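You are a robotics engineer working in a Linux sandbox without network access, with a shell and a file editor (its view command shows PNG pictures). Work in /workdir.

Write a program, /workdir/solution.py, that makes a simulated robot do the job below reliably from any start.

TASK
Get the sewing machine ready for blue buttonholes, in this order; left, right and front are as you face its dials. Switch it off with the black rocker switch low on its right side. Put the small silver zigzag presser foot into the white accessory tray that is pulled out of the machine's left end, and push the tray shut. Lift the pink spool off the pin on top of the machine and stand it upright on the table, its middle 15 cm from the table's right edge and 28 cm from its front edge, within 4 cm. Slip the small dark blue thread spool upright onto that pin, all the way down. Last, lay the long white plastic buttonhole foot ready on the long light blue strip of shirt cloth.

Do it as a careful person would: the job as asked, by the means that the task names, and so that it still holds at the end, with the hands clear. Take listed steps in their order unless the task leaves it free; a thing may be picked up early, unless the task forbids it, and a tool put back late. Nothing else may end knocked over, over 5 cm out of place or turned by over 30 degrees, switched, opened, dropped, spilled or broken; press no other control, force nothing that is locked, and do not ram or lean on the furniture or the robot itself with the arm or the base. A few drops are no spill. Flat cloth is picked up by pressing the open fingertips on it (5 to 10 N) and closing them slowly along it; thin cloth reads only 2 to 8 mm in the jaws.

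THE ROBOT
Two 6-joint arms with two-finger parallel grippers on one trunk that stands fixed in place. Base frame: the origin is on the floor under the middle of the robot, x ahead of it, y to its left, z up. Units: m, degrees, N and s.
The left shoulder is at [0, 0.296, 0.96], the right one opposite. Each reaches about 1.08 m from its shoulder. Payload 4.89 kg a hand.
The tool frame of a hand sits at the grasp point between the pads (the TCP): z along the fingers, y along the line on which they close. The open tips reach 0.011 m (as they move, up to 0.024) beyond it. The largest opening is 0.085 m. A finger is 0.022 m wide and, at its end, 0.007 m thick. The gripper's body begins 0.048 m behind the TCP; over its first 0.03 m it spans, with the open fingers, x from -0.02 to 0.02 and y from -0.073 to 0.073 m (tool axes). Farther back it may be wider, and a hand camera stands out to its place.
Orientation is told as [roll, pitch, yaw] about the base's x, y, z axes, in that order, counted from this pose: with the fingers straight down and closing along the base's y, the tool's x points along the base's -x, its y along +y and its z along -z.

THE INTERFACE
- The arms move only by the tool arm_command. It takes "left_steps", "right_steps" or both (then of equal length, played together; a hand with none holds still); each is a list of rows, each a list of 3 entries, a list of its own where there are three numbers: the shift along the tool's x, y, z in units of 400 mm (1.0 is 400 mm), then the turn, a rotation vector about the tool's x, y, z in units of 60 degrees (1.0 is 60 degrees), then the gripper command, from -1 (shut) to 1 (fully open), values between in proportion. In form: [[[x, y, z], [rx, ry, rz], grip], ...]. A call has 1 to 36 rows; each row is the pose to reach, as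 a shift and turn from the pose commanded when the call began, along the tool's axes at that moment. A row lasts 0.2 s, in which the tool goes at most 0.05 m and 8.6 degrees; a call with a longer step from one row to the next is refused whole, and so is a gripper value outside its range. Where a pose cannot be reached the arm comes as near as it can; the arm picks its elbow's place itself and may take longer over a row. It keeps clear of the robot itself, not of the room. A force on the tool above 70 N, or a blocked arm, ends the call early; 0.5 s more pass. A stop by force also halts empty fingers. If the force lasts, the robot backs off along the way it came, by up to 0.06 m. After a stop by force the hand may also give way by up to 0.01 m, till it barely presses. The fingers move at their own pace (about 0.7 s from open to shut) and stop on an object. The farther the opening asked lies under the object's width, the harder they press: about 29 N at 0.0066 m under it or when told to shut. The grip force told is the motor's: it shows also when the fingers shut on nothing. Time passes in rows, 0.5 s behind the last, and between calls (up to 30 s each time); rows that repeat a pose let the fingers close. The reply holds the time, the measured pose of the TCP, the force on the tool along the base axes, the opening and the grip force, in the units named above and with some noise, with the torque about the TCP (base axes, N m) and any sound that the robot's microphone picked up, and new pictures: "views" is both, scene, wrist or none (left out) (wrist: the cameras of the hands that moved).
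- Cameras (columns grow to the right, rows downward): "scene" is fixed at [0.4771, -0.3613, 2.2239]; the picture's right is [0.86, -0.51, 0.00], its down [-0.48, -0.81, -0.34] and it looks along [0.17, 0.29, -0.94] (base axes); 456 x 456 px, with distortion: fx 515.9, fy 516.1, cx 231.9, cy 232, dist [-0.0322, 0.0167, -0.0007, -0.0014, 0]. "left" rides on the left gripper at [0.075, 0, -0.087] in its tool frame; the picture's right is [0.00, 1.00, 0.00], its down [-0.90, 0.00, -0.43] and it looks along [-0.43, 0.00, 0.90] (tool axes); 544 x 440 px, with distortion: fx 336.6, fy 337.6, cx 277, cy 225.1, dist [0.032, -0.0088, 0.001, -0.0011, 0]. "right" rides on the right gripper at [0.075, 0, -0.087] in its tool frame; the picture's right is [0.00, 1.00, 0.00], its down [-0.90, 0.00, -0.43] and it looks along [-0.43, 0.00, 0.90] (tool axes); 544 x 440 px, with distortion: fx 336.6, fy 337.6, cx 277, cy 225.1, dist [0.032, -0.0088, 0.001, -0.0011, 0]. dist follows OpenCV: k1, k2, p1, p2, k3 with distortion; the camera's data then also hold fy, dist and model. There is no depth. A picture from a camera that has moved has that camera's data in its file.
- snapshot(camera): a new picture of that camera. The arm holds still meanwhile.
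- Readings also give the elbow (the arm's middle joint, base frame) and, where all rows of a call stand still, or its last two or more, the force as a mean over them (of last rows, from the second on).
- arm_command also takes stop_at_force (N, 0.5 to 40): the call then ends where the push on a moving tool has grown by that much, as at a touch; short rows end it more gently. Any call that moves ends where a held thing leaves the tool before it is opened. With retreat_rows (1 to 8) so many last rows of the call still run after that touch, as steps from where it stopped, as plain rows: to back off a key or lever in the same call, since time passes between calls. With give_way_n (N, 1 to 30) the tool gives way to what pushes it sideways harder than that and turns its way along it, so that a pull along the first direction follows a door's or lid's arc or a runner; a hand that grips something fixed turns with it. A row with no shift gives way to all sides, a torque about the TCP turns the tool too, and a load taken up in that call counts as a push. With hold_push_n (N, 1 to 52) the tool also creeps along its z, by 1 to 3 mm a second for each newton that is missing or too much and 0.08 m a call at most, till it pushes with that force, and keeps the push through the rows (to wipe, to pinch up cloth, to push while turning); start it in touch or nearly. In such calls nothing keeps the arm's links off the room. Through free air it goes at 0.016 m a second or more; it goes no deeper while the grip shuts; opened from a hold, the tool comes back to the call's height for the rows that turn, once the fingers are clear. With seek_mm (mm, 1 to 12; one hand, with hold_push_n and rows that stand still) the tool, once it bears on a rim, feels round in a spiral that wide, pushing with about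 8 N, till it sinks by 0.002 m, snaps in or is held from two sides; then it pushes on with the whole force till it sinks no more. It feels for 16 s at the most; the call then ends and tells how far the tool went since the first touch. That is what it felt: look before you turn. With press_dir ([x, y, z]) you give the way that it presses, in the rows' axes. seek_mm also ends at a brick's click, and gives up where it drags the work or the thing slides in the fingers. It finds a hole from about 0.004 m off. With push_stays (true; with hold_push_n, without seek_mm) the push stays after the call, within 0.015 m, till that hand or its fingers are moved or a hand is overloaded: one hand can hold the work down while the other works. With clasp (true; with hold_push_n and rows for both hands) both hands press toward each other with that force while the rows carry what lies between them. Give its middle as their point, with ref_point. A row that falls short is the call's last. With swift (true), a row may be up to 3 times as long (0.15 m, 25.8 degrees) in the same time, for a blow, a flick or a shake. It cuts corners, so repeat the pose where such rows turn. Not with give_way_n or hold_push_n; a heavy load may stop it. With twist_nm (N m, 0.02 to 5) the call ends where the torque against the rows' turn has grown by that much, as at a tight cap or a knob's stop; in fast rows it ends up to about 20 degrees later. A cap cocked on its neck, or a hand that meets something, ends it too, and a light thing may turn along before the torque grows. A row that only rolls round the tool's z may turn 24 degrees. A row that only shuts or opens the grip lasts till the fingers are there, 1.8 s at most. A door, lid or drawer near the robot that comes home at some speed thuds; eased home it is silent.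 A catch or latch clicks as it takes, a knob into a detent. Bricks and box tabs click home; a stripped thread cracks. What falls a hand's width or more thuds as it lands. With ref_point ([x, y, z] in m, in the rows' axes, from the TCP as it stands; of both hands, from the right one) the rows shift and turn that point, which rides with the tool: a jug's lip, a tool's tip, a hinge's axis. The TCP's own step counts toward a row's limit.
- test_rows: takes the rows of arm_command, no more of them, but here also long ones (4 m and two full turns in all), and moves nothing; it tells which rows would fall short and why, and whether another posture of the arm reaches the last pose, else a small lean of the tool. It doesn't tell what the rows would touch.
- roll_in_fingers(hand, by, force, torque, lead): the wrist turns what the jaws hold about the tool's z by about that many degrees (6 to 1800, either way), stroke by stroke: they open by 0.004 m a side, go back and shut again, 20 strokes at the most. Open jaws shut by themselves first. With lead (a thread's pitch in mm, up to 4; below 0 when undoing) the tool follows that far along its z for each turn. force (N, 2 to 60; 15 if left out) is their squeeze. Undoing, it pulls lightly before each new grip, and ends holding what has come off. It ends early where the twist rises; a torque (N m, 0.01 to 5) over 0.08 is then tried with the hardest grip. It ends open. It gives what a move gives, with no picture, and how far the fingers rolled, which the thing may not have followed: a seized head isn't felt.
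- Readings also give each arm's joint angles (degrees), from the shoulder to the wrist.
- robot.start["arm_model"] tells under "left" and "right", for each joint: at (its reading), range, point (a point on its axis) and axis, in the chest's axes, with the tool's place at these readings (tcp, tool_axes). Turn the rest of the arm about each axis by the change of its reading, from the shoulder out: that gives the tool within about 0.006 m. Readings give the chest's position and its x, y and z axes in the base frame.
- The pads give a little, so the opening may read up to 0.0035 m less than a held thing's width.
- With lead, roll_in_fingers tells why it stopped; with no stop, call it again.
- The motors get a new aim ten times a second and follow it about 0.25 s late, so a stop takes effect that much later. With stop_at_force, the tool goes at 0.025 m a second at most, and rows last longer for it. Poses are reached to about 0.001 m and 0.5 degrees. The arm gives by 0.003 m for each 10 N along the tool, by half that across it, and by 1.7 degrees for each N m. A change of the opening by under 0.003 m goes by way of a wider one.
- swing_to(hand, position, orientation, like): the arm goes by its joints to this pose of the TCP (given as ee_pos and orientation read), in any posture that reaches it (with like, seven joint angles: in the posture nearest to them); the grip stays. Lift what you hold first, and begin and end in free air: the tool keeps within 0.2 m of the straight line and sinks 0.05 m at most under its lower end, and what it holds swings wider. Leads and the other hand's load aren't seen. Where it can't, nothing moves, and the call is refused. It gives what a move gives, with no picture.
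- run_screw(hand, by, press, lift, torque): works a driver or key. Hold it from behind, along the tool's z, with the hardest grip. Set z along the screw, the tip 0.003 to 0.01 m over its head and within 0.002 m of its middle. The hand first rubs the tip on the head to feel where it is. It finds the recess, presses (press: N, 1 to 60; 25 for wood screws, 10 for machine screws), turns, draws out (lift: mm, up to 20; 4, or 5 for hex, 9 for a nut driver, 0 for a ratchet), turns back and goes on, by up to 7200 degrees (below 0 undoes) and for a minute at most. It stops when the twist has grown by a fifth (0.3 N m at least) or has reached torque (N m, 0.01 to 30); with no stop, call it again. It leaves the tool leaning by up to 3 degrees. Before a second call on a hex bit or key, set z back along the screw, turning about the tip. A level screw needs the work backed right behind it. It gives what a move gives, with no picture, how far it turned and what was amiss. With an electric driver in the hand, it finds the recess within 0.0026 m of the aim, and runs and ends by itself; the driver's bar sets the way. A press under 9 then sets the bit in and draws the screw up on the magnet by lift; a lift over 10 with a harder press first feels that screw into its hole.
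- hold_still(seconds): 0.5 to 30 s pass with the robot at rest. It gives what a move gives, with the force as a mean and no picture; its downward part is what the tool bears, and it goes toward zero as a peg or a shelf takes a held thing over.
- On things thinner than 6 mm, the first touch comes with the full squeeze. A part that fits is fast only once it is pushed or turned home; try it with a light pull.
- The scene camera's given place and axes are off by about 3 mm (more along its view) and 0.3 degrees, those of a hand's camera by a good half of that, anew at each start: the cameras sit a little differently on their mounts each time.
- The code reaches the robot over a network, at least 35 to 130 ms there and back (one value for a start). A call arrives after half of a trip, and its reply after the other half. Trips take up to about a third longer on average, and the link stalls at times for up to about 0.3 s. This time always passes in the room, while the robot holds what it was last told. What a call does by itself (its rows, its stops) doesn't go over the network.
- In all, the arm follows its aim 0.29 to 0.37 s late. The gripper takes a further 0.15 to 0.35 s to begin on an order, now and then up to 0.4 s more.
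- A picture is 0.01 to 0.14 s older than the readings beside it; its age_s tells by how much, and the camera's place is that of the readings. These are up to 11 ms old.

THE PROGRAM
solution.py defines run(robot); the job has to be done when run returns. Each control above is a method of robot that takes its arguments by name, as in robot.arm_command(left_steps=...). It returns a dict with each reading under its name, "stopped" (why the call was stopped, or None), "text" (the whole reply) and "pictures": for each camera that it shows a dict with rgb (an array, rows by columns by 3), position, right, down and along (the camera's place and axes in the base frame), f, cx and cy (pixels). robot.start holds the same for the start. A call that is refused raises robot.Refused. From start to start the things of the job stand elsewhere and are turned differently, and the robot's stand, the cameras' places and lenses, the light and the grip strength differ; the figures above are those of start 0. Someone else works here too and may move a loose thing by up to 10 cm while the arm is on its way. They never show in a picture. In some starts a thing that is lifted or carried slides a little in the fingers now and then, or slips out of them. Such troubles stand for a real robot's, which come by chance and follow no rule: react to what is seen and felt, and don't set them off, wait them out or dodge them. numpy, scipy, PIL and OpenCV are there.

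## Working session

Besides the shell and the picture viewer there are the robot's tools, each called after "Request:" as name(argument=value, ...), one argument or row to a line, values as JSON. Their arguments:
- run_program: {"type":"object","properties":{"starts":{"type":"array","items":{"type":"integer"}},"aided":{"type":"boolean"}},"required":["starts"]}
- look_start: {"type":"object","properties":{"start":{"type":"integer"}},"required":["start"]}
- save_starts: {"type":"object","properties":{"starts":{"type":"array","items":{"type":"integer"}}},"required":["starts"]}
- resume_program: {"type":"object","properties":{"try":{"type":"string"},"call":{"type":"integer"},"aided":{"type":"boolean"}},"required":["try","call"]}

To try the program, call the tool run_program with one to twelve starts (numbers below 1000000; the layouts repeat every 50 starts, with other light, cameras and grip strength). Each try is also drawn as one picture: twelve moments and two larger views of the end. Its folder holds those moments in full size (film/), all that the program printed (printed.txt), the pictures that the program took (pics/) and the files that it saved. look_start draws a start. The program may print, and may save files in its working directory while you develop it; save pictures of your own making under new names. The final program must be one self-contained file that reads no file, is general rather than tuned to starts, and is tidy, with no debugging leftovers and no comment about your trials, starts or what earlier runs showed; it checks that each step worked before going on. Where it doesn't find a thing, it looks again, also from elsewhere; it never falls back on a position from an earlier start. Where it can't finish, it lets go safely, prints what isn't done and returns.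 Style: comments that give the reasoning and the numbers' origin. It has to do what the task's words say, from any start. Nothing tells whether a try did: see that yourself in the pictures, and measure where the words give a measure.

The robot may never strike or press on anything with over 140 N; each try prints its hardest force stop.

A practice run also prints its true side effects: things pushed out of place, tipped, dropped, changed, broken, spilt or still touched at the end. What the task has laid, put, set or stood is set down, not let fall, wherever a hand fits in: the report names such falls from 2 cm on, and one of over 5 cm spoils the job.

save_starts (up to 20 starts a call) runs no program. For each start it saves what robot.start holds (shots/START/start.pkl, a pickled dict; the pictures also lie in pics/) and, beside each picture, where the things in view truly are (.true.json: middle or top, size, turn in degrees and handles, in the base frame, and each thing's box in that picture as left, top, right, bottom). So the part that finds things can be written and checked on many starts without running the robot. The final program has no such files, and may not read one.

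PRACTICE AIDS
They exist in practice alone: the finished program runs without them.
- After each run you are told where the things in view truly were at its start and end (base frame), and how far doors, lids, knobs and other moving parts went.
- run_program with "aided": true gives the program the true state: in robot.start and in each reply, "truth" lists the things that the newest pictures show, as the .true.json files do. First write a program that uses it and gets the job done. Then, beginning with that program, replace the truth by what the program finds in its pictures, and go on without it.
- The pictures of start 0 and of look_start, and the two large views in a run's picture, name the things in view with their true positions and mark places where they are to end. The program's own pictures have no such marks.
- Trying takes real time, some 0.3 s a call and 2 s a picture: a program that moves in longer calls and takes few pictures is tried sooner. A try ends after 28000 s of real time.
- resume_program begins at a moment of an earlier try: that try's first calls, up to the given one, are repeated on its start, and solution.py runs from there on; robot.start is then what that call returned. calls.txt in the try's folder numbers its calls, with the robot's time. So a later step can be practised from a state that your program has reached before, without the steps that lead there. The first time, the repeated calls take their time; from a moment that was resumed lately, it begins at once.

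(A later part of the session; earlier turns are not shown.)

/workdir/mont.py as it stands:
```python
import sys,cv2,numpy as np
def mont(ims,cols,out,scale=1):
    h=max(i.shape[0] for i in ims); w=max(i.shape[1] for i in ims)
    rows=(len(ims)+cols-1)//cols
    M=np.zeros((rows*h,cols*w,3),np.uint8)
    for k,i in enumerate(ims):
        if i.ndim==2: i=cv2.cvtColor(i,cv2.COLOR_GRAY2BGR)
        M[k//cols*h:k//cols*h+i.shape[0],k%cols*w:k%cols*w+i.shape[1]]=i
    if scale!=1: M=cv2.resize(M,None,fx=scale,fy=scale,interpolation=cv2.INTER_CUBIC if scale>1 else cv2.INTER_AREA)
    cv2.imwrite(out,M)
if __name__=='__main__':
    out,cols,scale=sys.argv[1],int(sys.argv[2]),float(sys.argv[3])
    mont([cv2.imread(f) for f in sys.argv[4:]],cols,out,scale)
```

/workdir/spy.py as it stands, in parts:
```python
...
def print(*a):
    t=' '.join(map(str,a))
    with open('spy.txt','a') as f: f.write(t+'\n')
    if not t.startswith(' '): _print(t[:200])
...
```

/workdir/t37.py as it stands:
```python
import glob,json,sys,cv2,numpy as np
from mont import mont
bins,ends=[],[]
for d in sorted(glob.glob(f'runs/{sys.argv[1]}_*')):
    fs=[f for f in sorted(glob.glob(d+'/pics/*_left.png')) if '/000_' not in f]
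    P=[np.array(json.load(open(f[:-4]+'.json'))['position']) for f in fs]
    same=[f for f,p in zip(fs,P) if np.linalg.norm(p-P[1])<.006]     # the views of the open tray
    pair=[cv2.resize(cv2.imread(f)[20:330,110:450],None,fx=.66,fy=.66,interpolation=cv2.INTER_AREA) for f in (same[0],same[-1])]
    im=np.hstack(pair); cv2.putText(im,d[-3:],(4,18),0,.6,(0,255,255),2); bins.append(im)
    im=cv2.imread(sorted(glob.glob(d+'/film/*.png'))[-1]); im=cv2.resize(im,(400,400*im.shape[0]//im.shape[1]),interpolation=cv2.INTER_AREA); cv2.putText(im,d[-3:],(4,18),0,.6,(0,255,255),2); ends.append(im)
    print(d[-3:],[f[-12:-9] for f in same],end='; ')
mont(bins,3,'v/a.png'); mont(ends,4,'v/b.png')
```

View /workdir/v/a.png

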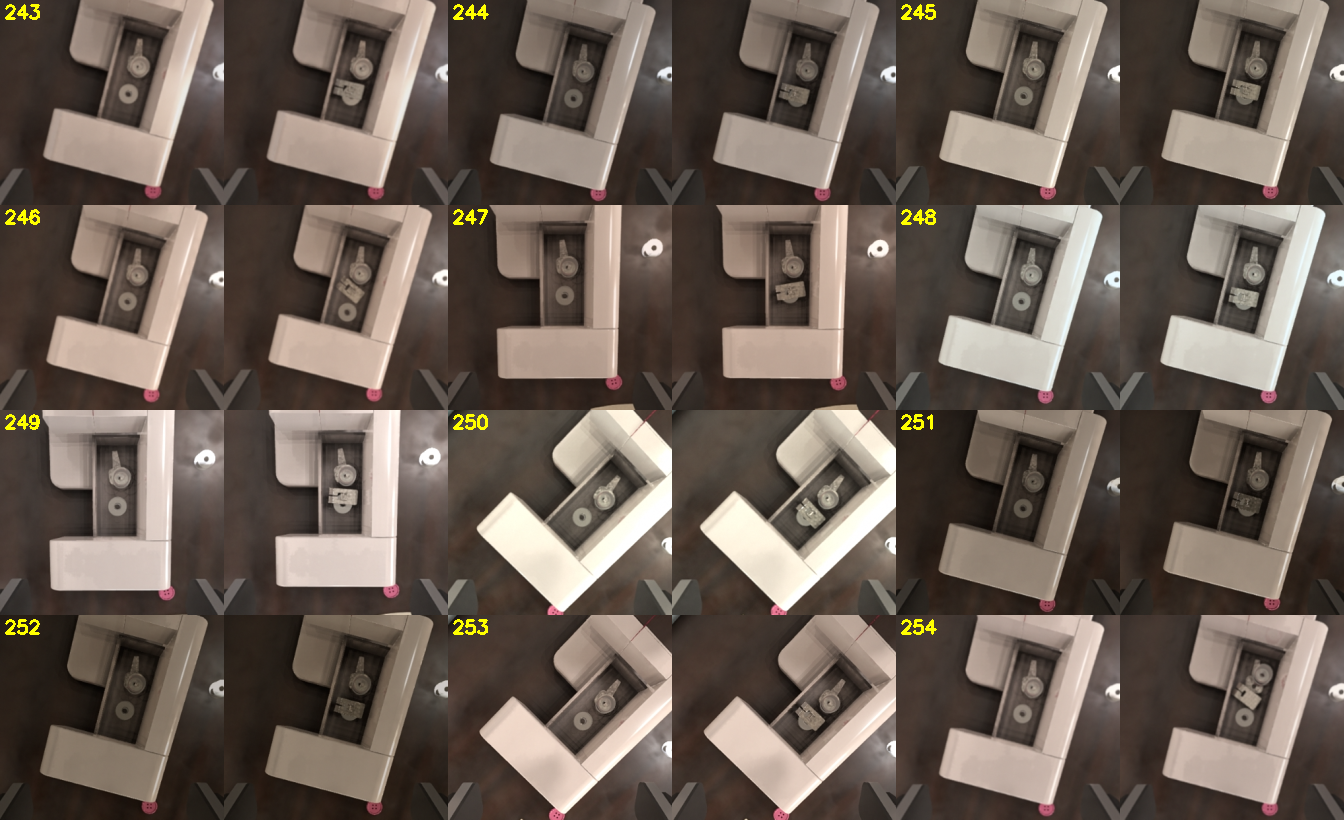

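```bash
cd /workdir && python3 - <<'E'
import cv2,numpy as np
from mont import mont
ims=[]
for f in ('065_start254/pics/044','065_start254/pics/077','065_start246/pics/045','065_start246/pics/078'):
    im=cv2.imread(f'runs/{f}_left.png')[50:220,250:380]
    ims.append(cv2.resize(np.uint8(255*(im/255)**.75),None,fx=3,fy=3,interpolation=cv2.INTER_CUBIC))
mont(ims,4,'v/a.png')
E
sed -n 44,80p runs/065_start254/calls.txt | tr '\n' ';'
```

```text
44 74.4 s arm_command;45 76.0 s arm_command;46 77.3 s arm_command;47 78.4 s arm_command;48 80.5 s arm_command;49 82.2 s arm_command;50 83.9 s arm_command;51 85.7 s arm_command;52 86.8 s arm_command;53 87.9 s arm_command;54 89.1 s arm_command;55 92.4 s arm_command;56 93.5 s arm_command;57 95.3 s arm_command;58 96.8 s arm_command;59 97.2 s test_rows;60 101.5 s arm_command;61 103.2 s arm_command;62 103.3 s snapshot;63 105.5 s arm_command;64 105.9 s test_rows;65 111.1 s arm_command;66 113.2 s arm_command;67 114.5 s arm_command;68 122.1 s arm_command;69 123.4 s arm_command;70 125.3 s arm_command;71 126.0 s test_rows;72 131.3 s arm_command;73 133.4 s arm_command;74 133.5 s snapshot;75 134.2 s test_rows;76 138.5 s arm_command;77 138.9 s test_rows;78 144.5 s arm_command;79 145.6 s arm_command;80 145.7 s snapshot;
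```

View /workdir/v/a.png

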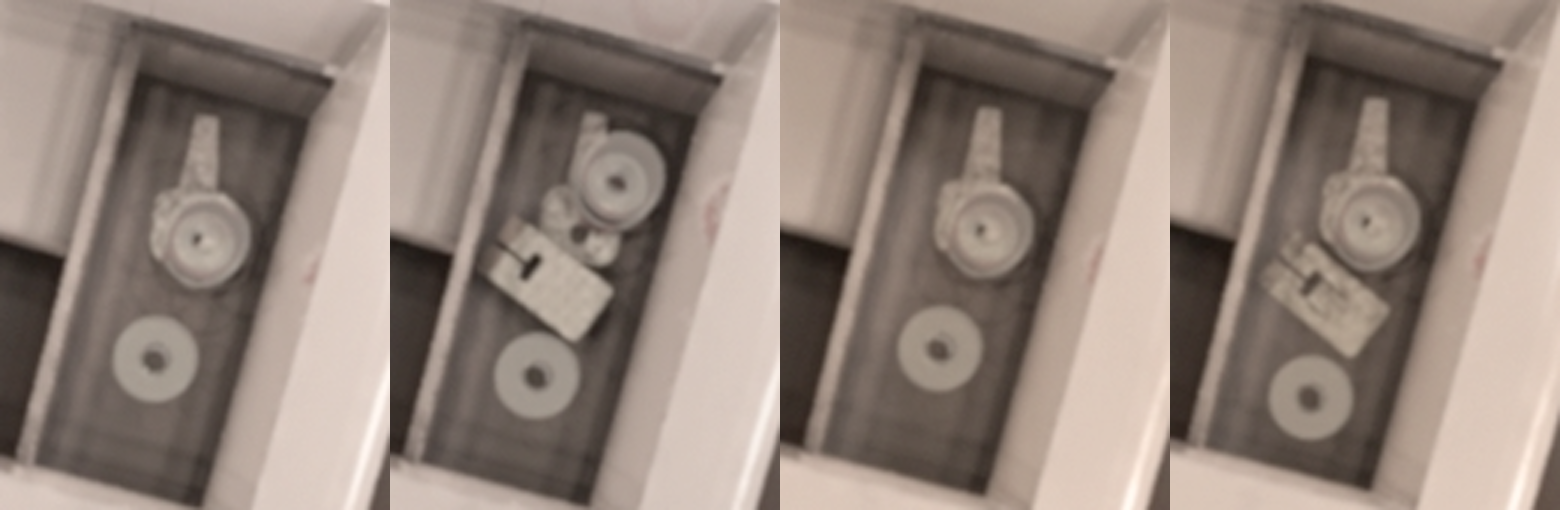

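Request:
run_program(
  starts=[255,256,257,258,309,260,261,262,263,264,272,276],
  aided=false,
)

```text
start 255: the program ran to its end; ended at 465 s after 266 calls; force stops 0; side effects: none; picture: runs/066_start255/film.png
truly, at the start (base frame, m): power switch middle [0.774, -0.049, 0.818], turned to 12.0 degrees (shut -12.0, open 12.0); zigzag presser foot middle [0.646, 0.333, 0.763], turned 159.0 degrees; accessory tray top [0.779, 0.312, 0.782], turned -90.0 degrees; accessory tray middle [0.771, 0.354, 0.812], slid to 0.1 (shut 0.0, open 0.1); thread spool middle [0.82, 0.024, 1.081], turned -59.0 degrees; table right end top [0.635, 0.14, 0.76], turned -90.0 degrees; thread spool middle [0.515, 0.063, 0.787], turned 41.0 degrees; spool pin top [0.82, 0.024, 1.054], turned -90.0 degrees; white buttonhole foot middle [0.563, 0.222, 0.764], turned 97.0 degrees; shirt placket strip middle [0.382, 0.165, 0.761]; thread tension dial middle [0.734, 0.163, 1.008], turned to -0.0 degrees (shut -50.0, open 50.0); reverse key middle [0.737, 0.225, 0.972], slid to -0.0 (shut 0.0, open 0.003); start and stop key middle [0.737, 0.225, 0.946], slid to -0.0 (shut 0.0, open 0.003)
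truly, at the end (base frame, m): power switch middle [0.774, -0.049, 0.818], turned to -12.0 degrees (shut -12.0, open 12.0); accessory tray middle [0.771, 0.254, 0.812], slid to 0.0 (shut 0.0, open 0.1); thread spool middle [0.591, 0.099, 0.787], turned -49.0 degrees; table right end top [0.635, 0.14, 0.76], turned -90.0 degrees; thread spool middle [0.82, 0.023, 1.081], turned -28.0 degrees; spool pin top [0.82, 0.024, 1.054], turned -90.0 degrees; white buttonhole foot middle [0.38, 0.156, 0.765], turned -4.0 degrees; shirt placket strip middle [0.383, 0.164, 0.761]; reverse key middle [0.737, 0.225, 0.972], slid to -0.0 (shut 0.0, open 0.003)
truly, parts that move: power switch turns from -12 (shut) to 12 (open) degrees: 12 at the start, -12 to 12 on the way, -12 at the end; accessory tray slides from 0 (shut) to 100 (open) mm: 100 at the start, -0 to 100 on the way, 0 at the end; thread tension dial turns from -50 (shut) to 50 (open) degrees: -0 at the start, -0 to -0 on the way, -0 at the end; reverse key slides from 0 (shut) to 3 (open) mm: -0 at the start, -0 to -0 on the way, -0 at the end; start and stop key slides from 0 (shut) to 3 (open) mm: -0 at the start, -0 to -0 on the way, -0 at the end; winder spindle turns from 0 (shut) to 360 (open) degrees: -0 at the start, -0 to -0 on the way, -0 at the end; bobbin winder slides from 0 (shut) to 10 (open) mm: 0 at the start, 0 to 0 on the way, 0 at the end; stitch dial turns from -100 (shut) to 100 (open) degrees: -60 at the start, -60 to -60 on the way, -60 at the end
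Trouble: the zigzag foot slipped out of the fingers.
Trouble: the zigzag foot slipped out of the fingers.
All steps are done.

start 256: the program ran to its end; ended at 315 s after 181 calls; force stops 0; side effects: none; picture: runs/066_start256/film.png
truly, at the start (base frame, m): power switch middle [0.724, -0.099, 0.818], turned to 12.0 degrees (shut -12.0, open 12.0); zigzag presser foot middle [0.48, 0.175, 0.763], turned 61.0 degrees; accessory tray top [0.729, 0.262, 0.782], turned -90.0 degrees; accessory tray middle [0.721, 0.304, 0.812], slid to 0.1 (shut 0.0, open 0.1); thread spool middle [0.77, -0.026, 1.081], turned -59.0 degrees; table right end top [0.585, 0.09, 0.76], turned -90.0 degrees; thread spool middle [0.444, 0.013, 0.787], turned 25.0 degrees; spool pin top [0.77, -0.026, 1.054], turned -90.0 degrees; white buttonhole foot middle [0.51, 0.114, 0.764], turned 106.0 degrees; shirt placket strip middle [0.332, 0.115, 0.761]; reverse key middle [0.687, 0.175, 0.972], slid to -0.0 (shut 0.0, open 0.003); thread tension dial middle [0.684, 0.113, 1.008], turned to -0.0 degrees (shut -50.0, open 50.0); start and stop key middle [0.687, 0.175, 0.946], slid to -0.0 (shut 0.0, open 0.003); winder spindle middle [0.726, -0.056, 1.06], turned to -0.0 degrees (shut 0.0, open 360.0); bobbin winder middle [0.726, -0.049, 1.056], slid to 0.0 (shut 0.0, open 0.01); stitch dial middle [0.681, -0.046, 1.0], turned to -60.0 degrees (shut -100.0, open 100.0)
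truly, at the end (base frame, m): power switch middle [0.724, -0.099, 0.818], turned to -12.0 degrees (shut -12.0, open 12.0); accessory tray middle [0.721, 0.204, 0.812], slid to 0.0 (shut 0.0, open 0.1); thread spool middle [0.541, 0.046, 0.787], turned -55.0 degrees; table right end top [0.585, 0.09, 0.76], turned -90.0 degrees; thread spool middle [0.769, -0.026, 1.081], turned -50.0 degrees; white buttonhole foot middle [0.336, 0.126, 0.765], turned 176.0 degrees; shirt placket strip middle [0.332, 0.115, 0.761]; thread tension dial middle [0.684, 0.113, 1.008], turned to -0.0 degrees (shut -50.0, open 50.0)
truly, parts that move: power switch turns from -12 (shut) to 12 (open) degrees: 12 at the start, -12 to 12 on the way, -12 at the end; accessory tray slides from 0 (shut) to 100 (open) mm: 100 at the start, -0 to 100 on the way, 0 at the end; reverse key slides from 0 (shut) to 3 (open) mm: -0 at the start, -0 to -0 on the way, -0 at the end; thread tension dial turns from -50 (shut) to 50 (open) degrees: -0 at the start, -0 to -0 on the way, -0 at the end; start and stop key slides from 0 (shut) to 3 (open) mm: -0 at the start, -0 to -0 on the way, -0 at the end; winder spindle turns from 0 (shut) to 360 (open) degrees: -0 at the start, -0 to -0 on the way, -0 at the end; bobbin winder slides from 0 (shut) to 10 (open) mm: 0 at the start, 0 to 0 on the way, 0 at the end; stitch dial turns from -100 (shut) to 100 (open) degrees: -60 at the start, -60 to -60 on the way, -60 at the end
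All steps are done.

start 257: the program ran to its end; ended at 351 s after 198 calls; force stops 0; side effects: none; picture: runs/066_start257/film.png
truly, at the start (base frame, m): power switch middle [0.824, -0.099, 0.818], turned to 12.0 degrees (shut -12.0, open 12.0); zigzag presser foot middle [0.656, 0.227, 0.763], turned 4.0 degrees; accessory tray top [0.829, 0.262, 0.782], turned -90.0 degrees; accessory tray middle [0.821, 0.304, 0.812], slid to 0.1 (shut 0.0, open 0.1); thread spool middle [0.87, -0.026, 1.081], turned -59.0 degrees; table right end top [0.685, 0.09, 0.76], turned -90.0 degrees; thread spool middle [0.663, -0.01, 0.787], turned -163.0 degrees; spool pin top [0.87, -0.026, 1.054], turned -90.0 degrees; white buttonhole foot middle [0.634, 0.146, 0.764], turned -139.0 degrees; shirt placket strip middle [0.432, 0.115, 0.761]
truly, at the end (base frame, m): power switch middle [0.824, -0.099, 0.818], turned to -12.0 degrees (shut -12.0, open 12.0); accessory tray middle [0.821, 0.204, 0.812], slid to 0.0 (shut 0.0, open 0.1); thread spool middle [0.618, 0.05, 0.787], turned -64.0 degrees; table right end top [0.685, 0.09, 0.76], turned -90.0 degrees; thread spool middle [0.869, -0.026, 1.081], turned 142.0 degrees; spool pin top [0.87, -0.026, 1.054], turned -90.0 degrees; white buttonhole foot middle [0.433, 0.125, 0.765], turned 176.0 degrees; shirt placket strip middle [0.432, 0.115, 0.761]
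truly, parts that move: power switch turns from -12 (shut) to 12 (open) degrees: 12 at the start, -12 to 12 on the way, -12 at the end; accessory tray slides from 0 (shut) to 100 (open) mm: 100 at the start, -0 to 100 on the way, 0 at the end; winder spindle turns from 0 (shut) to 360 (open) degrees: -0 at the start, -0 to -0 on the way, -0 at the end; bobbin winder slides from 0 (shut) to 10 (open) mm: 0 at the start, 0 to 0 on the way, 0 at the end; stitch dial turns from -100 (shut) to 100 (open) degrees: -60 at the start, -60 to -60 on the way, -60 at the end; thread tension dial turns from -50 (shut) to 50 (open) degrees: -0 at the start, -0 to -0 on the way, -0 at the end; hand wheel turns from 0 (shut) to 360 (open) degrees: 0 at the start, 0 to 0 on the way, 0 at the end; stitch length dial turns from -90 (shut) to 90 (open) degrees: 45 at the start, 45 to 45 on the way, 45 at the end
Trouble: the zigzag foot slipped out of the fingers.
All steps are done.

start 258: the program ran to its end; ended at 297 s after 177 calls; force stops 0; side effects: none; picture: runs/066_start258/film.png
truly, at the start (base frame, m): power switch middle [0.824, -0.099, 0.818], turned to 12.0 degrees (shut -12.0, open 12.0); zigzag presser foot middle [0.555, 0.188, 0.763], turned 15.0 degrees; accessory tray middle [0.821, 0.304, 0.812], slid to 0.1 (shut 0.0, open 0.1); thread spool middle [0.87, -0.026, 1.081], turned -59.0 degrees; table right end top [0.685, 0.09, 0.76], turned -90.0 degrees; thread spool middle [0.535, 0.007, 0.787], turned -3.0 degrees; spool pin top [0.87, -0.026, 1.054], turned -90.0 degrees; white buttonhole foot middle [0.673, 0.155, 0.764], turned -171.0 degrees; shirt placket strip middle [0.432, 0.115, 0.761]
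truly, at the end (base frame, m): power switch middle [0.824, -0.099, 0.818], turned to -12.0 degrees (shut -12.0, open 12.0); accessory tray middle [0.821, 0.204, 0.812], slid to 0.0 (shut 0.0, open 0.1); thread spool middle [0.629, 0.049, 0.787], turned -65.0 degrees; table right end top [0.685, 0.09, 0.76], turned -90.0 degrees; thread spool middle [0.87, -0.026, 1.081], turned -67.0 degrees; spool pin top [0.87, -0.026, 1.054], turned -90.0 degrees; white buttonhole foot middle [0.436, 0.122, 0.765], turned 176.0 degrees; shirt placket strip middle [0.432, 0.115, 0.761]
truly, parts that move: power switch turns from -12 (shut) to 12 (open) degrees: 12 at the start, -12 to 12 on the way, -12 at the end; accessory tray slides from 0 (shut) to 100 (open) mm: 100 at the start, -0 to 100 on the way, 0 at the end; winder spindle turns from 0 (shut) to 360 (open) degrees: -0 at the start, -0 to -0 on the way, -0 at the end; bobbin winder slides from 0 (shut) to 10 (open) mm: 0 at the start, 0 to 0 on the way, 0 at the end; stitch dial turns from -100 (shut) to 100 (open) degrees: -60 at the start, -60 to -60 on the way, -60 at the end; thread tension dial turns from -50 (shut) to 50 (open) degrees: -0 at the start, -0 to -0 on the way, -0 at the end; hand wheel turns from 0 (shut) to 360 (open) degrees: 0 at the start, 0 to 0 on the way, 0 at the end; stitch length dial turns from -90 (shut) to 90 (open) degrees: 45 at the start, 45 to 45 on the way, 45 at the end
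All steps are done.

start 309: the program ran to its end; ended at 332 s after 192 calls; force stops 0; side effects: none; picture: runs/066_start309/film.png
truly, at the start (base frame, m): power switch middle [0.974, -0.249, 0.818], turned to 12.0 degrees (shut -12.0, open 12.0); zigzag presser foot middle [0.772, 0.036, 0.763], turned 87.0 degrees; accessory tray top [0.979, 0.112, 0.782], turned -90.0 degrees; accessory tray middle [0.971, 0.153, 0.812], slid to 0.1 (shut 0.0, open 0.1); thread spool middle [1.02, -0.176, 1.081], turned -59.0 degrees; table right end top [0.835, -0.06, 0.76], turned -90.0 degrees; thread spool middle [0.799, -0.159, 0.787], turned -40.0 degrees; spool pin top [1.02, -0.176, 1.054], turned -90.0 degrees; white buttonhole foot middle [0.772, 0.001, 0.764], turned 90.0 degrees; shirt placket strip middle [0.582, -0.035, 0.761]
truly, at the end (base frame, m): power switch middle [0.974, -0.249, 0.818], turned to -12.0 degrees (shut -12.0, open 12.0); accessory tray middle [0.971, 0.053, 0.812], slid to 0.0 (shut 0.0, open 0.1); thread spool middle [0.775, -0.086, 0.787], turned -44.0 degrees; table right end top [0.835, -0.06, 0.76], turned -90.0 degrees; thread spool middle [1.019, -0.175, 1.081], turned -101.0 degrees; spool pin top [1.02, -0.176, 1.054], turned -90.0 degrees; white buttonhole foot middle [0.581, -0.046, 0.765], turned -4.0 degrees; shirt placket strip middle [0.582, -0.035, 0.761]
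truly, parts that move: power switch turns from -12 (shut) to 12 (open) degrees: 12 at the start, -12 to 12 on the way, -12 at the end; accessory tray slides from 0 (shut) to 100 (open) mm: 100 at the start, -0 to 100 on the way, 0 at the end; winder spindle turns from 0 (shut) to 360 (open) degrees: -0 at the start, -0 to -0 on the way, -0 at the end; bobbin winder slides from 0 (shut) to 10 (open) mm: 0 at the start, 0 to 0 on the way, 0 at the end; stitch dial turns from -100 (shut) to 100 (open) degrees: -60 at the start, -60 to -60 on the way, -60 at the end; thread tension dial turns from -50 (shut) to 50 (open) degrees: -0 at the start, -0 to -0 on the way, -0 at the end; hand wheel turns from 0 (shut) to 360 (open) degrees: 0 at the start, 0 to 0 on the way, 0 at the end; stitch length dial turns from -90 (shut) to 90 (open) degrees: 45 at the start, 45 to 45 on the way, 45 at the end
All steps are done.

start 260: the program ran to its end; ended at 356 s after 205 calls; force stops 0; side effects: none; picture: runs/066_start260/film.png
truly, at the start (base frame, m): power switch middle [0.724, -0.099, 0.818], turned to 12.0 degrees (shut -12.0, open 12.0); zigzag presser foot middle [0.453, 0.221, 0.763], turned -133.0 degrees; accessory tray middle [0.721, 0.304, 0.812], slid to 0.1 (shut 0.0, open 0.1); thread spool middle [0.77, -0.026, 1.081], turned -59.0 degrees; table right end top [0.585, 0.09, 0.76], turned -90.0 degrees; thread spool middle [0.481, 0.031, 0.787], turned 82.0 degrees; spool pin top [0.77, -0.026, 1.054], turned -90.0 degrees; white buttonhole foot middle [0.51, 0.172, 0.764], turned 96.0 degrees; shirt placket strip middle [0.332, 0.115, 0.761]; stitch dial middle [0.681, -0.046, 1.0], turned to -60.0 degrees (shut -100.0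, open 100.0); winder spindle middle [0.726, -0.056, 1.06], turned to -0.0 degrees (shut 0.0, open 360.0); bobbin winder middle [0.726, -0.049, 1.056], slid to 0.0 (shut 0.0, open 0.01); thread tension dial middle [0.684, 0.113, 1.008], turned to -0.0 degrees (shut -50.0, open 50.0); reverse key middle [0.687, 0.175, 0.972], slid to -0.0 (shut 0.0, open 0.003); start and stop key middle [0.687, 0.175, 0.946], slid to -0.0 (shut 0.0, open 0.003)
truly, at the end (base frame, m): power switch middle [0.724, -0.099, 0.818], turned to -12.0 degrees (shut -12.0, open 12.0); accessory tray middle [0.721, 0.204, 0.812], slid to 0.0 (shut 0.0, open 0.1); thread spool middle [0.555, 0.054, 0.787], turned -6.0 degrees; table right end top [0.585, 0.09, 0.76], turned -90.0 degrees; thread spool middle [0.769, -0.027, 1.081], turned 17.0 degrees; white buttonhole foot middle [0.329, 0.106, 0.765], turned -4.0 degrees; shirt placket strip middle [0.332, 0.115, 0.761]; thread tension dial middle [0.684, 0.113, 1.008], turned to -0.0 degrees (shut -50.0, open 50.0)
truly, parts that move: power switch turns from -12 (shut) to 12 (open) degrees: 12 at the start, -12 to 12 on the way, -12 at the end; accessory tray slides from 0 (shut) to 100 (open) mm: 100 at the start, -0 to 100 on the way, 0 at the end; stitch dial turns from -100 (shut) to 100 (open) degrees: -60 at the start, -60 to -60 on the way, -60 at the end; winder spindle turns from 0 (shut) to 360 (open) degrees: -0 at the start, -0 to -0 on the way, -0 at the end; bobbin winder slides from 0 (shut) to 10 (open) mm: 0 at the start, 0 to 0 on the way, 0 at the end; thread tension dial turns from -50 (shut) to 50 (open) degrees: -0 at the start, -0 to -0 on the way, -0 at the end; reverse key slides from 0 (shut) to 3 (open)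 mm: -0 at the start, -0 to -0 on the way, -0 at the end; start and stop key slides from 0 (shut) to 3 (open) mm: -0 at the start, -0 to -0 on the way, -0 at the end
Trouble: the fingers missed the zigzag foot.
All steps are done.

start 261: the program ran to its end; ended at 358 s after 201 calls; force stops 0; side effects: none; picture: runs/066_start261/film.png
truly, at the start (base frame, m): zigzag presser foot middle [0.618, 0.172, 0.763], turned 39.0 degrees; accessory tray top [0.829, 0.162, 0.782], turned -90.0 degrees; accessory tray middle [0.821, 0.204, 0.812], slid to 0.1 (shut 0.0, open 0.1); thread spool middle [0.87, -0.126, 1.081], turned -59.0 degrees; table right end top [0.685, -0.01, 0.76], turned -90.0 degrees; thread spool middle [0.688, -0.091, 0.787], turned 138.0 degrees; spool pin top [0.87, -0.126, 1.054], turned -90.0 degrees; white buttonhole foot middle [0.631, 0.089, 0.764], turned -91.0 degrees; shirt placket strip middle [0.432, 0.015, 0.761]
truly, at the end (base frame, m): power switch middle [0.824, -0.199, 0.818], turned to -12.0 degrees (shut -12.0, open 12.0); accessory tray middle [0.821, 0.104, 0.812], slid to 0.0 (shut 0.0, open 0.1); thread spool middle [0.626, -0.046, 0.787], turned -64.0 degrees; table right end top [0.685, -0.01, 0.76], turned -90.0 degrees; thread spool middle [0.871, -0.126, 1.081], turned 93.0 degrees; white buttonhole foot middle [0.435, 0.022, 0.765], turned 176.0 degrees; shirt placket strip middle [0.432, 0.015, 0.761]
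truly, parts that move: accessory tray slides from 0 (shut) to 100 (open) mm: 100 at the start, -0 to 100 on the way, 0 at the end; winder spindle turns from 0 (shut) to 360 (open) degrees: -0 at the start, -0 to -0 on the way, -0 at the end; stitch dial turns from -100 (shut) to 100 (open) degrees: -60 at the start, -60 to -60 on the way, -60 at the end; bobbin winder slides from 0 (shut) to 10 (open) mm: 0 at the start, 0 to 0 on the way, 0 at the end; power switch turns from -12 (shut) to 12 (open) degrees: 12 at the start, -12 to 12 on the way, -12 at the end; thread tension dial turns from -50 (shut) to 50 (open) degrees: -0 at the start, -0 to -0 on the way, -0 at the end; hand wheel turns from 0 (shut) to 360 (open) degrees: 0 at the start, 0 to 0 on the way, 0 at the end; stitch length dial turns from -90 (shut) to 90 (open) degrees: 45 at the start, 45 to 45 on the way, 45 at the end
Trouble: the buttonhole foot slipped out of the fingers.
All steps are done.

start 262: the program ran to its end; ended at 303 s after 179 calls; force stops 0; side effects: none; picture: runs/066_start262/film.png
truly, at the start (base frame, m): power switch middle [0.724, -0.099, 0.818], turned to 12.0 degrees (shut -12.0, open 12.0); zigzag presser foot middle [0.444, 0.246, 0.763], turned -118.0 degrees; accessory tray top [0.729, 0.262, 0.782], turned -90.0 degrees; accessory tray middle [0.721, 0.304, 0.812], slid to 0.1 (shut 0.0, open 0.1); thread spool middle [0.77, -0.026, 1.081], turned -59.0 degrees; table right end top [0.585, 0.09, 0.76], turned -90.0 degrees; thread spool middle [0.464, 0.017, 0.787], turned -137.0 degrees; spool pin top [0.77, -0.026, 1.054], turned -90.0 degrees; white buttonhole foot middle [0.513, 0.151, 0.764], turned -20.0 degrees; shirt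 placket strip middle [0.332, 0.115, 0.761]; stitch dial middle [0.681, -0.046, 1.0], turned to -60.0 degrees (shut -100.0, open 100.0); winder spindle middle [0.726, -0.056, 1.06], turned to -0.0 degrees (shut 0.0, open 360.0); bobbin winder middle [0.726, -0.049, 1.056], slid to 0.0 (shut 0.0, open 0.01); thread tension dial middle [0.684, 0.113, 1.008], turned to -0.0 degrees (shut -50.0, open 50.0)
truly, at the end (base frame, m): power switch middle [0.724, -0.099, 0.818], turned to -12.0 degrees (shut -12.0, open 12.0); accessory tray middle [0.721, 0.204, 0.812], slid to 0.0 (shut 0.0, open 0.1); thread spool middle [0.547, 0.046, 0.787], turned -54.0 degrees; table right end top [0.585, 0.09, 0.76], turned -90.0 degrees; thread spool middle [0.77, -0.024, 1.081], turned 148.0 degrees; white buttonhole foot middle [0.331, 0.107, 0.765], turned -3.0 degrees; shirt placket strip middle [0.332, 0.115, 0.761]; thread tension dial middle [0.684, 0.113, 1.008], turned to -0.0 degrees (shut -50.0, open 50.0)
truly, parts that move: power switch turns from -12 (shut) to 12 (open) degrees: 12 at the start, -12 to 12 on the way, -12 at the end; accessory tray slides from 0 (shut) to 100 (open) mm: 100 at the start, -0 to 100 on the way, 0 at the end; stitch dial turns from -100 (shut) to 100 (open) degrees: -60 at the start, -60 to -60 on the way, -60 at the end; winder spindle turns from 0 (shut) to 360 (open) degrees: -0 at the start, -0 to -0 on the way, -0 at the end; bobbin winder slides from 0 (shut) to 10 (open) mm: 0 at the start, 0 to 0 on the way, 0 at the end; thread tension dial turns from -50 (shut) to 50 (open) degrees: -0 at the start, -0 to -0 on the way, -0 at the end; reverse key slides from 0 (shut) to 3 (open) mm: -0 at the start, -0 to -0 on the way,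 -0 at the end; start and stop key slides from 0 (shut) to 3 (open) mm: -0 at the start, -0 to -0 on the way, -0 at the end
All steps are done.

start 263: the program ran to its end; ended at 319 s after 183 calls; force stops 0; side effects: none; picture: runs/066_start263/film.png
truly, at the start (base frame, m): power switch middle [0.874, -0.049, 0.818], turned to 12.0 degrees (shut -12.0, open 12.0); zigzag presser foot middle [0.791, 0.327, 0.763], turned 93.0 degrees; accessory tray top [0.879, 0.312, 0.782], turned -90.0 degrees; accessory tray middle [0.871, 0.354, 0.812], slid to 0.1 (shut 0.0, open 0.1); thread spool middle [0.92, 0.024, 1.081], turned -59.0 degrees; table right end top [0.735, 0.14, 0.76], turned -90.0 degrees; thread spool middle [0.674, 0.049, 0.787], turned -1.0 degrees; spool pin top [0.92, 0.024, 1.054], turned -90.0 degrees; white buttonhole foot middle [0.667, 0.197, 0.764], turned 141.0 degrees; shirt placket strip middle [0.482, 0.165, 0.761]
truly, at the end (base frame, m): power switch middle [0.874, -0.049, 0.818], turned to -12.0 degrees (shut -12.0, open 12.0); accessory tray middle [0.871, 0.254, 0.812], slid to 0.0 (shut 0.0, open 0.1); thread spool middle [0.696, 0.119, 0.787], turned -34.0 degrees; table right end top [0.735, 0.14, 0.76], turned -90.0 degrees; thread spool middle [0.919, 0.023, 1.081], turned -65.0 degrees; spool pin top [0.92, 0.024, 1.054], turned -90.0 degrees; white buttonhole foot middle [0.484, 0.174, 0.765], turned 176.0 degrees; shirt placket strip middle [0.482, 0.165, 0.761]
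truly, parts that move: power switch turns from -12 (shut) to 12 (open) degrees: 12 at the start, -12 to 12 on the way, -12 at the end; accessory tray slides from 0 (shut) to 100 (open) mm: 100 at the start, -0 to 100 on the way, 0 at the end; winder spindle turns from 0 (shut) to 360 (open) degrees: -0 at the start, -0 to -0 on the way, 0 at the end; bobbin winder slides from 0 (shut) to 10 (open) mm: 0 at the start, 0 to 0 on the way, 0 at the end; stitch dial turns from -100 (shut) to 100 (open) degrees: -60 at the start, -60 to -60 on the way, -60 at the end; thread tension dial turns from -50 (shut) to 50 (open) degrees: -0 at the start, -0 to -0 on the way, 0 at the end; hand wheel turns from 0 (shut) to 360 (open) degrees: 0 at the start, 0 to 0 on the way, 0 at the end; stitch length dial turns from -90 (shut) to 90 (open) degrees: 45 at the start, 45 to 45 on the way, 45 at the end
All steps are done.

start 264: the program ran to its end; ended at 340 s after 195 calls; force stops 0; side effects: none; picture: runs/066_start264/film.png
truly, at the start (base frame, m): power switch middle [0.724, -0.099, 0.818], turned to 12.0 degrees (shut -12.0, open 12.0); zigzag presser foot middle [0.558, 0.272, 0.763], turned 92.0 degrees; accessory tray middle [0.721, 0.304, 0.812], slid to 0.1 (shut 0.0, open 0.1); thread spool middle [0.77, -0.026, 1.081], turned -59.0 degrees; table right end top [0.585, 0.09, 0.76], turned -90.0 degrees; thread spool middle [0.457, 0.009, 0.787], turned -62.0 degrees; spool pin top [0.77, -0.026, 1.054], turned -90.0 degrees; white buttonhole foot middle [0.611, 0.175, 0.764], turned 94.0 degrees; shirt placket strip middle [0.332, 0.115, 0.761]; winder spindle middle [0.726, -0.056, 1.06], turned to -0.0 degrees (shut 0.0, open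 360.0); bobbin winder middle [0.726, -0.049, 1.056], slid to 0.0 (shut 0.0, open 0.01); stitch dial middle [0.681, -0.046, 1.0], turned to -60.0 degrees (shut -100.0, open 100.0)
truly, at the end (base frame, m): accessory tray middle [0.721, 0.204, 0.812], slid to 0.0 (shut 0.0, open 0.1); thread spool middle [0.534, 0.055, 0.787], turned -54.0 degrees; table right end top [0.585, 0.09, 0.76], turned -90.0 degrees; thread spool middle [0.77, -0.026, 1.081], turned -137.0 degrees; white buttonhole foot middle [0.336, 0.124, 0.765], turned 176.0 degrees; shirt placket strip middle [0.333, 0.115, 0.761]; thread tension dial middle [0.684, 0.113, 1.008], turned to -0.0 degrees (shut -50.0, open 50.0)
truly, parts that move: power switch turns from -12 (shut) to 12 (open) degrees: 12 at the start, -12 to 12 on the way, -12 at the end; accessory tray slides from 0 (shut) to 100 (open) mm: 100 at the start, -0 to 100 on the way, 0 at the end; winder spindle turns from 0 (shut) to 360 (open) degrees: -0 at the start, -0 to -0 on the way, -0 at the end; bobbin winder slides from 0 (shut) to 10 (open) mm: 0 at the start, 0 to 0 on the way, 0 at the end; stitch dial turns from -100 (shut) to 100 (open) degrees: -60 at the start, -60 to -60 on the way, -60 at the end; thread tension dial turns from -50 (shut) to 50 (open) degrees: -0 at the start, -0 to -0 on the way, -0 at the end; reverse key slides from 0 (shut) to 3 (open) mm: -0 at the start, -0 to -0 on the way, -0 at the end; start and stop key slides from 0 (shut) to 3 (open) mm: -0 at the start, -0 to -0 on the way, -0 at the end
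Trouble: the fingers missed the zigzag foot.
All steps are done.

start 272: the program ran to its end; ended at 351 s after 195 calls; force stops 0; side effects: none; picture: runs/066_start272/film.png
truly, at the start (base frame, m): zigzag presser foot middle [0.701, 0.124, 0.763], turned -170.0 degrees; accessory tray top [0.829, 0.212, 0.782], turned -90.0 degrees; accessory tray middle [0.821, 0.254, 0.812], slid to 0.1 (shut 0.0, open 0.1); thread spool middle [0.87, -0.076, 1.081], turned -59.0 degrees; table right end top [0.685, 0.04, 0.76], turned -90.0 degrees; thread spool middle [0.577, -0.032, 0.787], turned 135.0 degrees; spool pin top [0.87, -0.076, 1.054], turned -90.0 degrees; white buttonhole foot middle [0.624, 0.098, 0.764], turned 55.0 degrees; shirt placket strip middle [0.432, 0.065, 0.761]
truly, at the end (base frame, m): power switch middle [0.824, -0.149, 0.818], turned to -12.0 degrees (shut -12.0, open 12.0); accessory tray middle [0.821, 0.154, 0.812], slid to 0.0 (shut 0.0, open 0.1); thread spool middle [0.633, 0.012, 0.787], turned -63.0 degrees; table right end top [0.685, 0.04, 0.76], turned -90.0 degrees; thread spool middle [0.87, -0.076, 1.081], turned 65.0 degrees; spool pin top [0.87, -0.076, 1.054], turned -90.0 degrees; white buttonhole foot middle [0.43, 0.052, 0.765], turned -4.0 degrees; shirt placket strip middle [0.432, 0.064, 0.761]
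truly, parts that move: accessory tray slides from 0 (shut) to 100 (open) mm: 100 at the start, -0 to 100 on the way, 0 at the end; power switch turns from -12 (shut) to 12 (open) degrees: 12 at the start, -12 to 12 on the way, -12 at the end; winder spindle turns from 0 (shut) to 360 (open) degrees: -0 at the start, -0 to -0 on the way, -0 at the end; bobbin winder slides from 0 (shut) to 10 (open) mm: 0 at the start, 0 to 0 on the way, 0 at the end; stitch dial turns from -100 (shut) to 100 (open) degrees: -60 at the start, -60 to -60 on the way, -60 at the end; thread tension dial turns from -50 (shut) to 50 (open) degrees: -0 at the start, -0 to -0 on the way, 0 at the end; hand wheel turns from 0 (shut) to 360 (open) degrees: 0 at the start, 0 to 0 on the way, 0 at the end; stitch length dial turns from -90 (shut) to 90 (open) degrees: 45 at the start, 45 to 45 on the way, 45 at the end
All steps are done.

start 276: the program ran to its end; ended at 347 s after 196 calls; force stops 0; side effects: none; picture: runs/066_start276/film.png
truly, at the start (base frame, m): power switch middle [0.924, -0.199, 0.818], turned to 12.0 degrees (shut -12.0, open 12.0); zigzag presser foot middle [0.66, 0.179, 0.763], turned -93.0 degrees; accessory tray middle [0.921, 0.203, 0.812], slid to 0.1 (shut 0.0, open 0.1); thread spool middle [0.97, -0.126, 1.081], turned -59.0 degrees; table right end top [0.785, -0.01, 0.76], turned -90.0 degrees; thread spool middle [0.609, -0.063, 0.787], turned -58.0 degrees; spool pin top [0.97, -0.126, 1.054], turned -90.0 degrees; white buttonhole foot middle [0.738, 0.113, 0.764], turned 0.0 degrees; shirt placket strip middle [0.532, 0.015, 0.761]
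truly, at the end (base frame, m): power switch middle [0.924, -0.199, 0.818], turned to -12.0 degrees (shut -12.0, open 12.0); accessory tray middle [0.921, 0.104, 0.812], slid to 0.0 (shut 0.0, open 0.1); thread spool middle [0.735, -0.049, 0.787], turned -64.0 degrees; table right end top [0.785, -0.01, 0.76], turned -90.0 degrees; thread spool middle [0.968, -0.126, 1.081], turned -123.0 degrees; spool pin top [0.97, -0.126, 1.054], turned -90.0 degrees; white buttonhole foot middle [0.531, 0.007, 0.765], turned -4.0 degrees; shirt placket strip middle [0.532, 0.015, 0.761]
truly, parts that move: power switch turns from -12 (shut) to 12 (open) degrees: 12 at the start, -12 to 12 on the way, -12 at the end; accessory tray slides from 0 (shut) to 100 (open) mm: 100 at the start, -0 to 100 on the way, 0 at the end; winder spindle turns from 0 (shut) to 360 (open) degrees: -0 at the start, -0 to -0 on the way, -0 at the end; bobbin winder slides from 0 (shut) to 10 (open) mm: 0 at the start, 0 to 0 on the way, 0 at the end; stitch dial turns from -100 (shut) to 100 (open) degrees: -60 at the start, -60 to -60 on the way, -60 at the end; thread tension dial turns from -50 (shut) to 50 (open) degrees: -0 at the start, -0 to -0 on the way, -0 at the end; hand wheel turns from 0 (shut) to 360 (open) degrees: 0 at the start, 0 to 0 on the way, 0 at the end; stitch length dial turns from -90 (shut) to 90 (open) degrees: 45 at the start, 45 to 45 on the way, 45 at the end
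Trouble: the fingers missed the buttonhole foot.
All steps are done.
```

```bash
cd /workdir && python3 t37.py 066; echo; python3 - <<'E'
import math
for s,p,t in [(255,(.591,.099),(.635,.14)),(256,(.541,.046),(.585,.09)),(257,(.618,.05),(.685,.09)),(258,(.629,.049),(.685,.09)),(309,(.775,-.086),(.835,-.06)),(260,(.555,.054),(.585,.09)),(261,(.626,-.046),(.685,-.01)),(262,(.547,.046),(.585,.09)),(263,(.696,.119),(.735,.14)),(264,(.534,.055),(.585,.09)),(272,(.633,.012),(.685,.04)),(276,(.735,-.049),(.785,-.01))]:
    print(s,round(1000*math.hypot(p[0]-t[0]+.05,p[1]-t[1]+.04)),end='; ')
E
echo; grep -h Trouble runs/06[456]_*/printed.txt | sort | uniq -c; grep -l Trouble runs/06[456]_*/printed.txt | cut -c6-17 | tr '\n' ' '; echo; for d in runs/06[456]_*; do md5sum < $d/solution.py; done | sort | uniq -c; md5sum solution.py; grep -nE "open\(|pickle|truth|import os|\.json|try [0-9]|start [0-9]" solution.py
```

```text
255 ['041', '069', '133', '180']; 256 ['042', '077']; 257 ['042', '068', '102']; 258 ['040', '076']; 260 ['044', '072', '108']; 261 ['041', '076']; 262 ['043', '077']; 263 ['043', '080']; 264 ['044', '065', '100']; 272 ['042', '095']; 276 ['044', '080']; 309 ['041', '091']; 
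255 6; 256 7; 257 17; 258 6; 309 17; 260 20; 261 10; 262 13; 263 22; 264 5; 272 12; 276 1; 
      2 Trouble: the buttonhole foot slipped out of the fingers.
      1 Trouble: the fingers missed the buttonhole foot.
      4 Trouble: the fingers missed the zigzag foot.
     10 Trouble: the zigzag foot slipped out of the fingers.
064_start231 064_start235 064_start237 064_start241 065_start245 065_start253 066_start255 066_start257 066_start260 066_start261 066_start264 066_start276 
     36 255ae5296772cc652857dd4a4850f468  -
255ae5296772cc652857dd4a4850f468  solution.py
```

View /workdir/v/a.png

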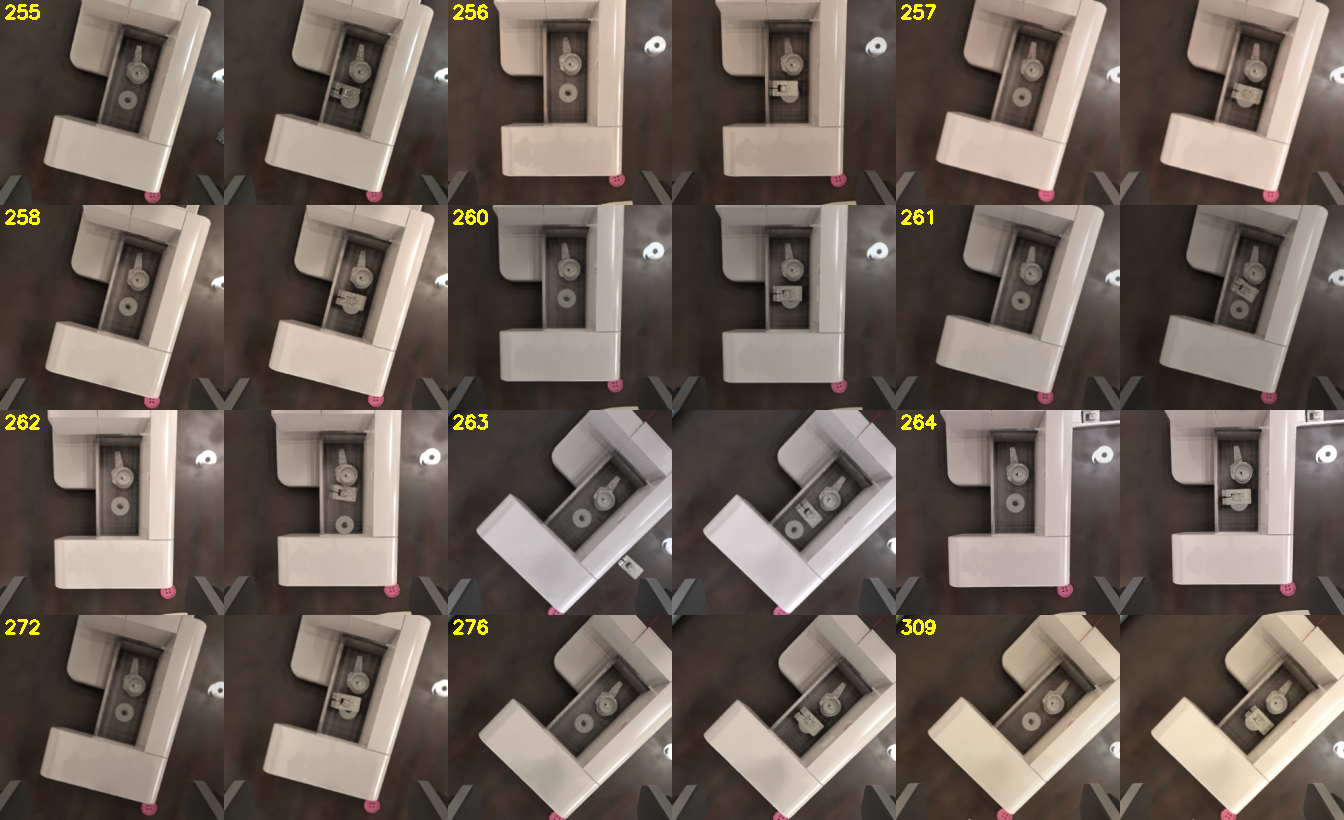

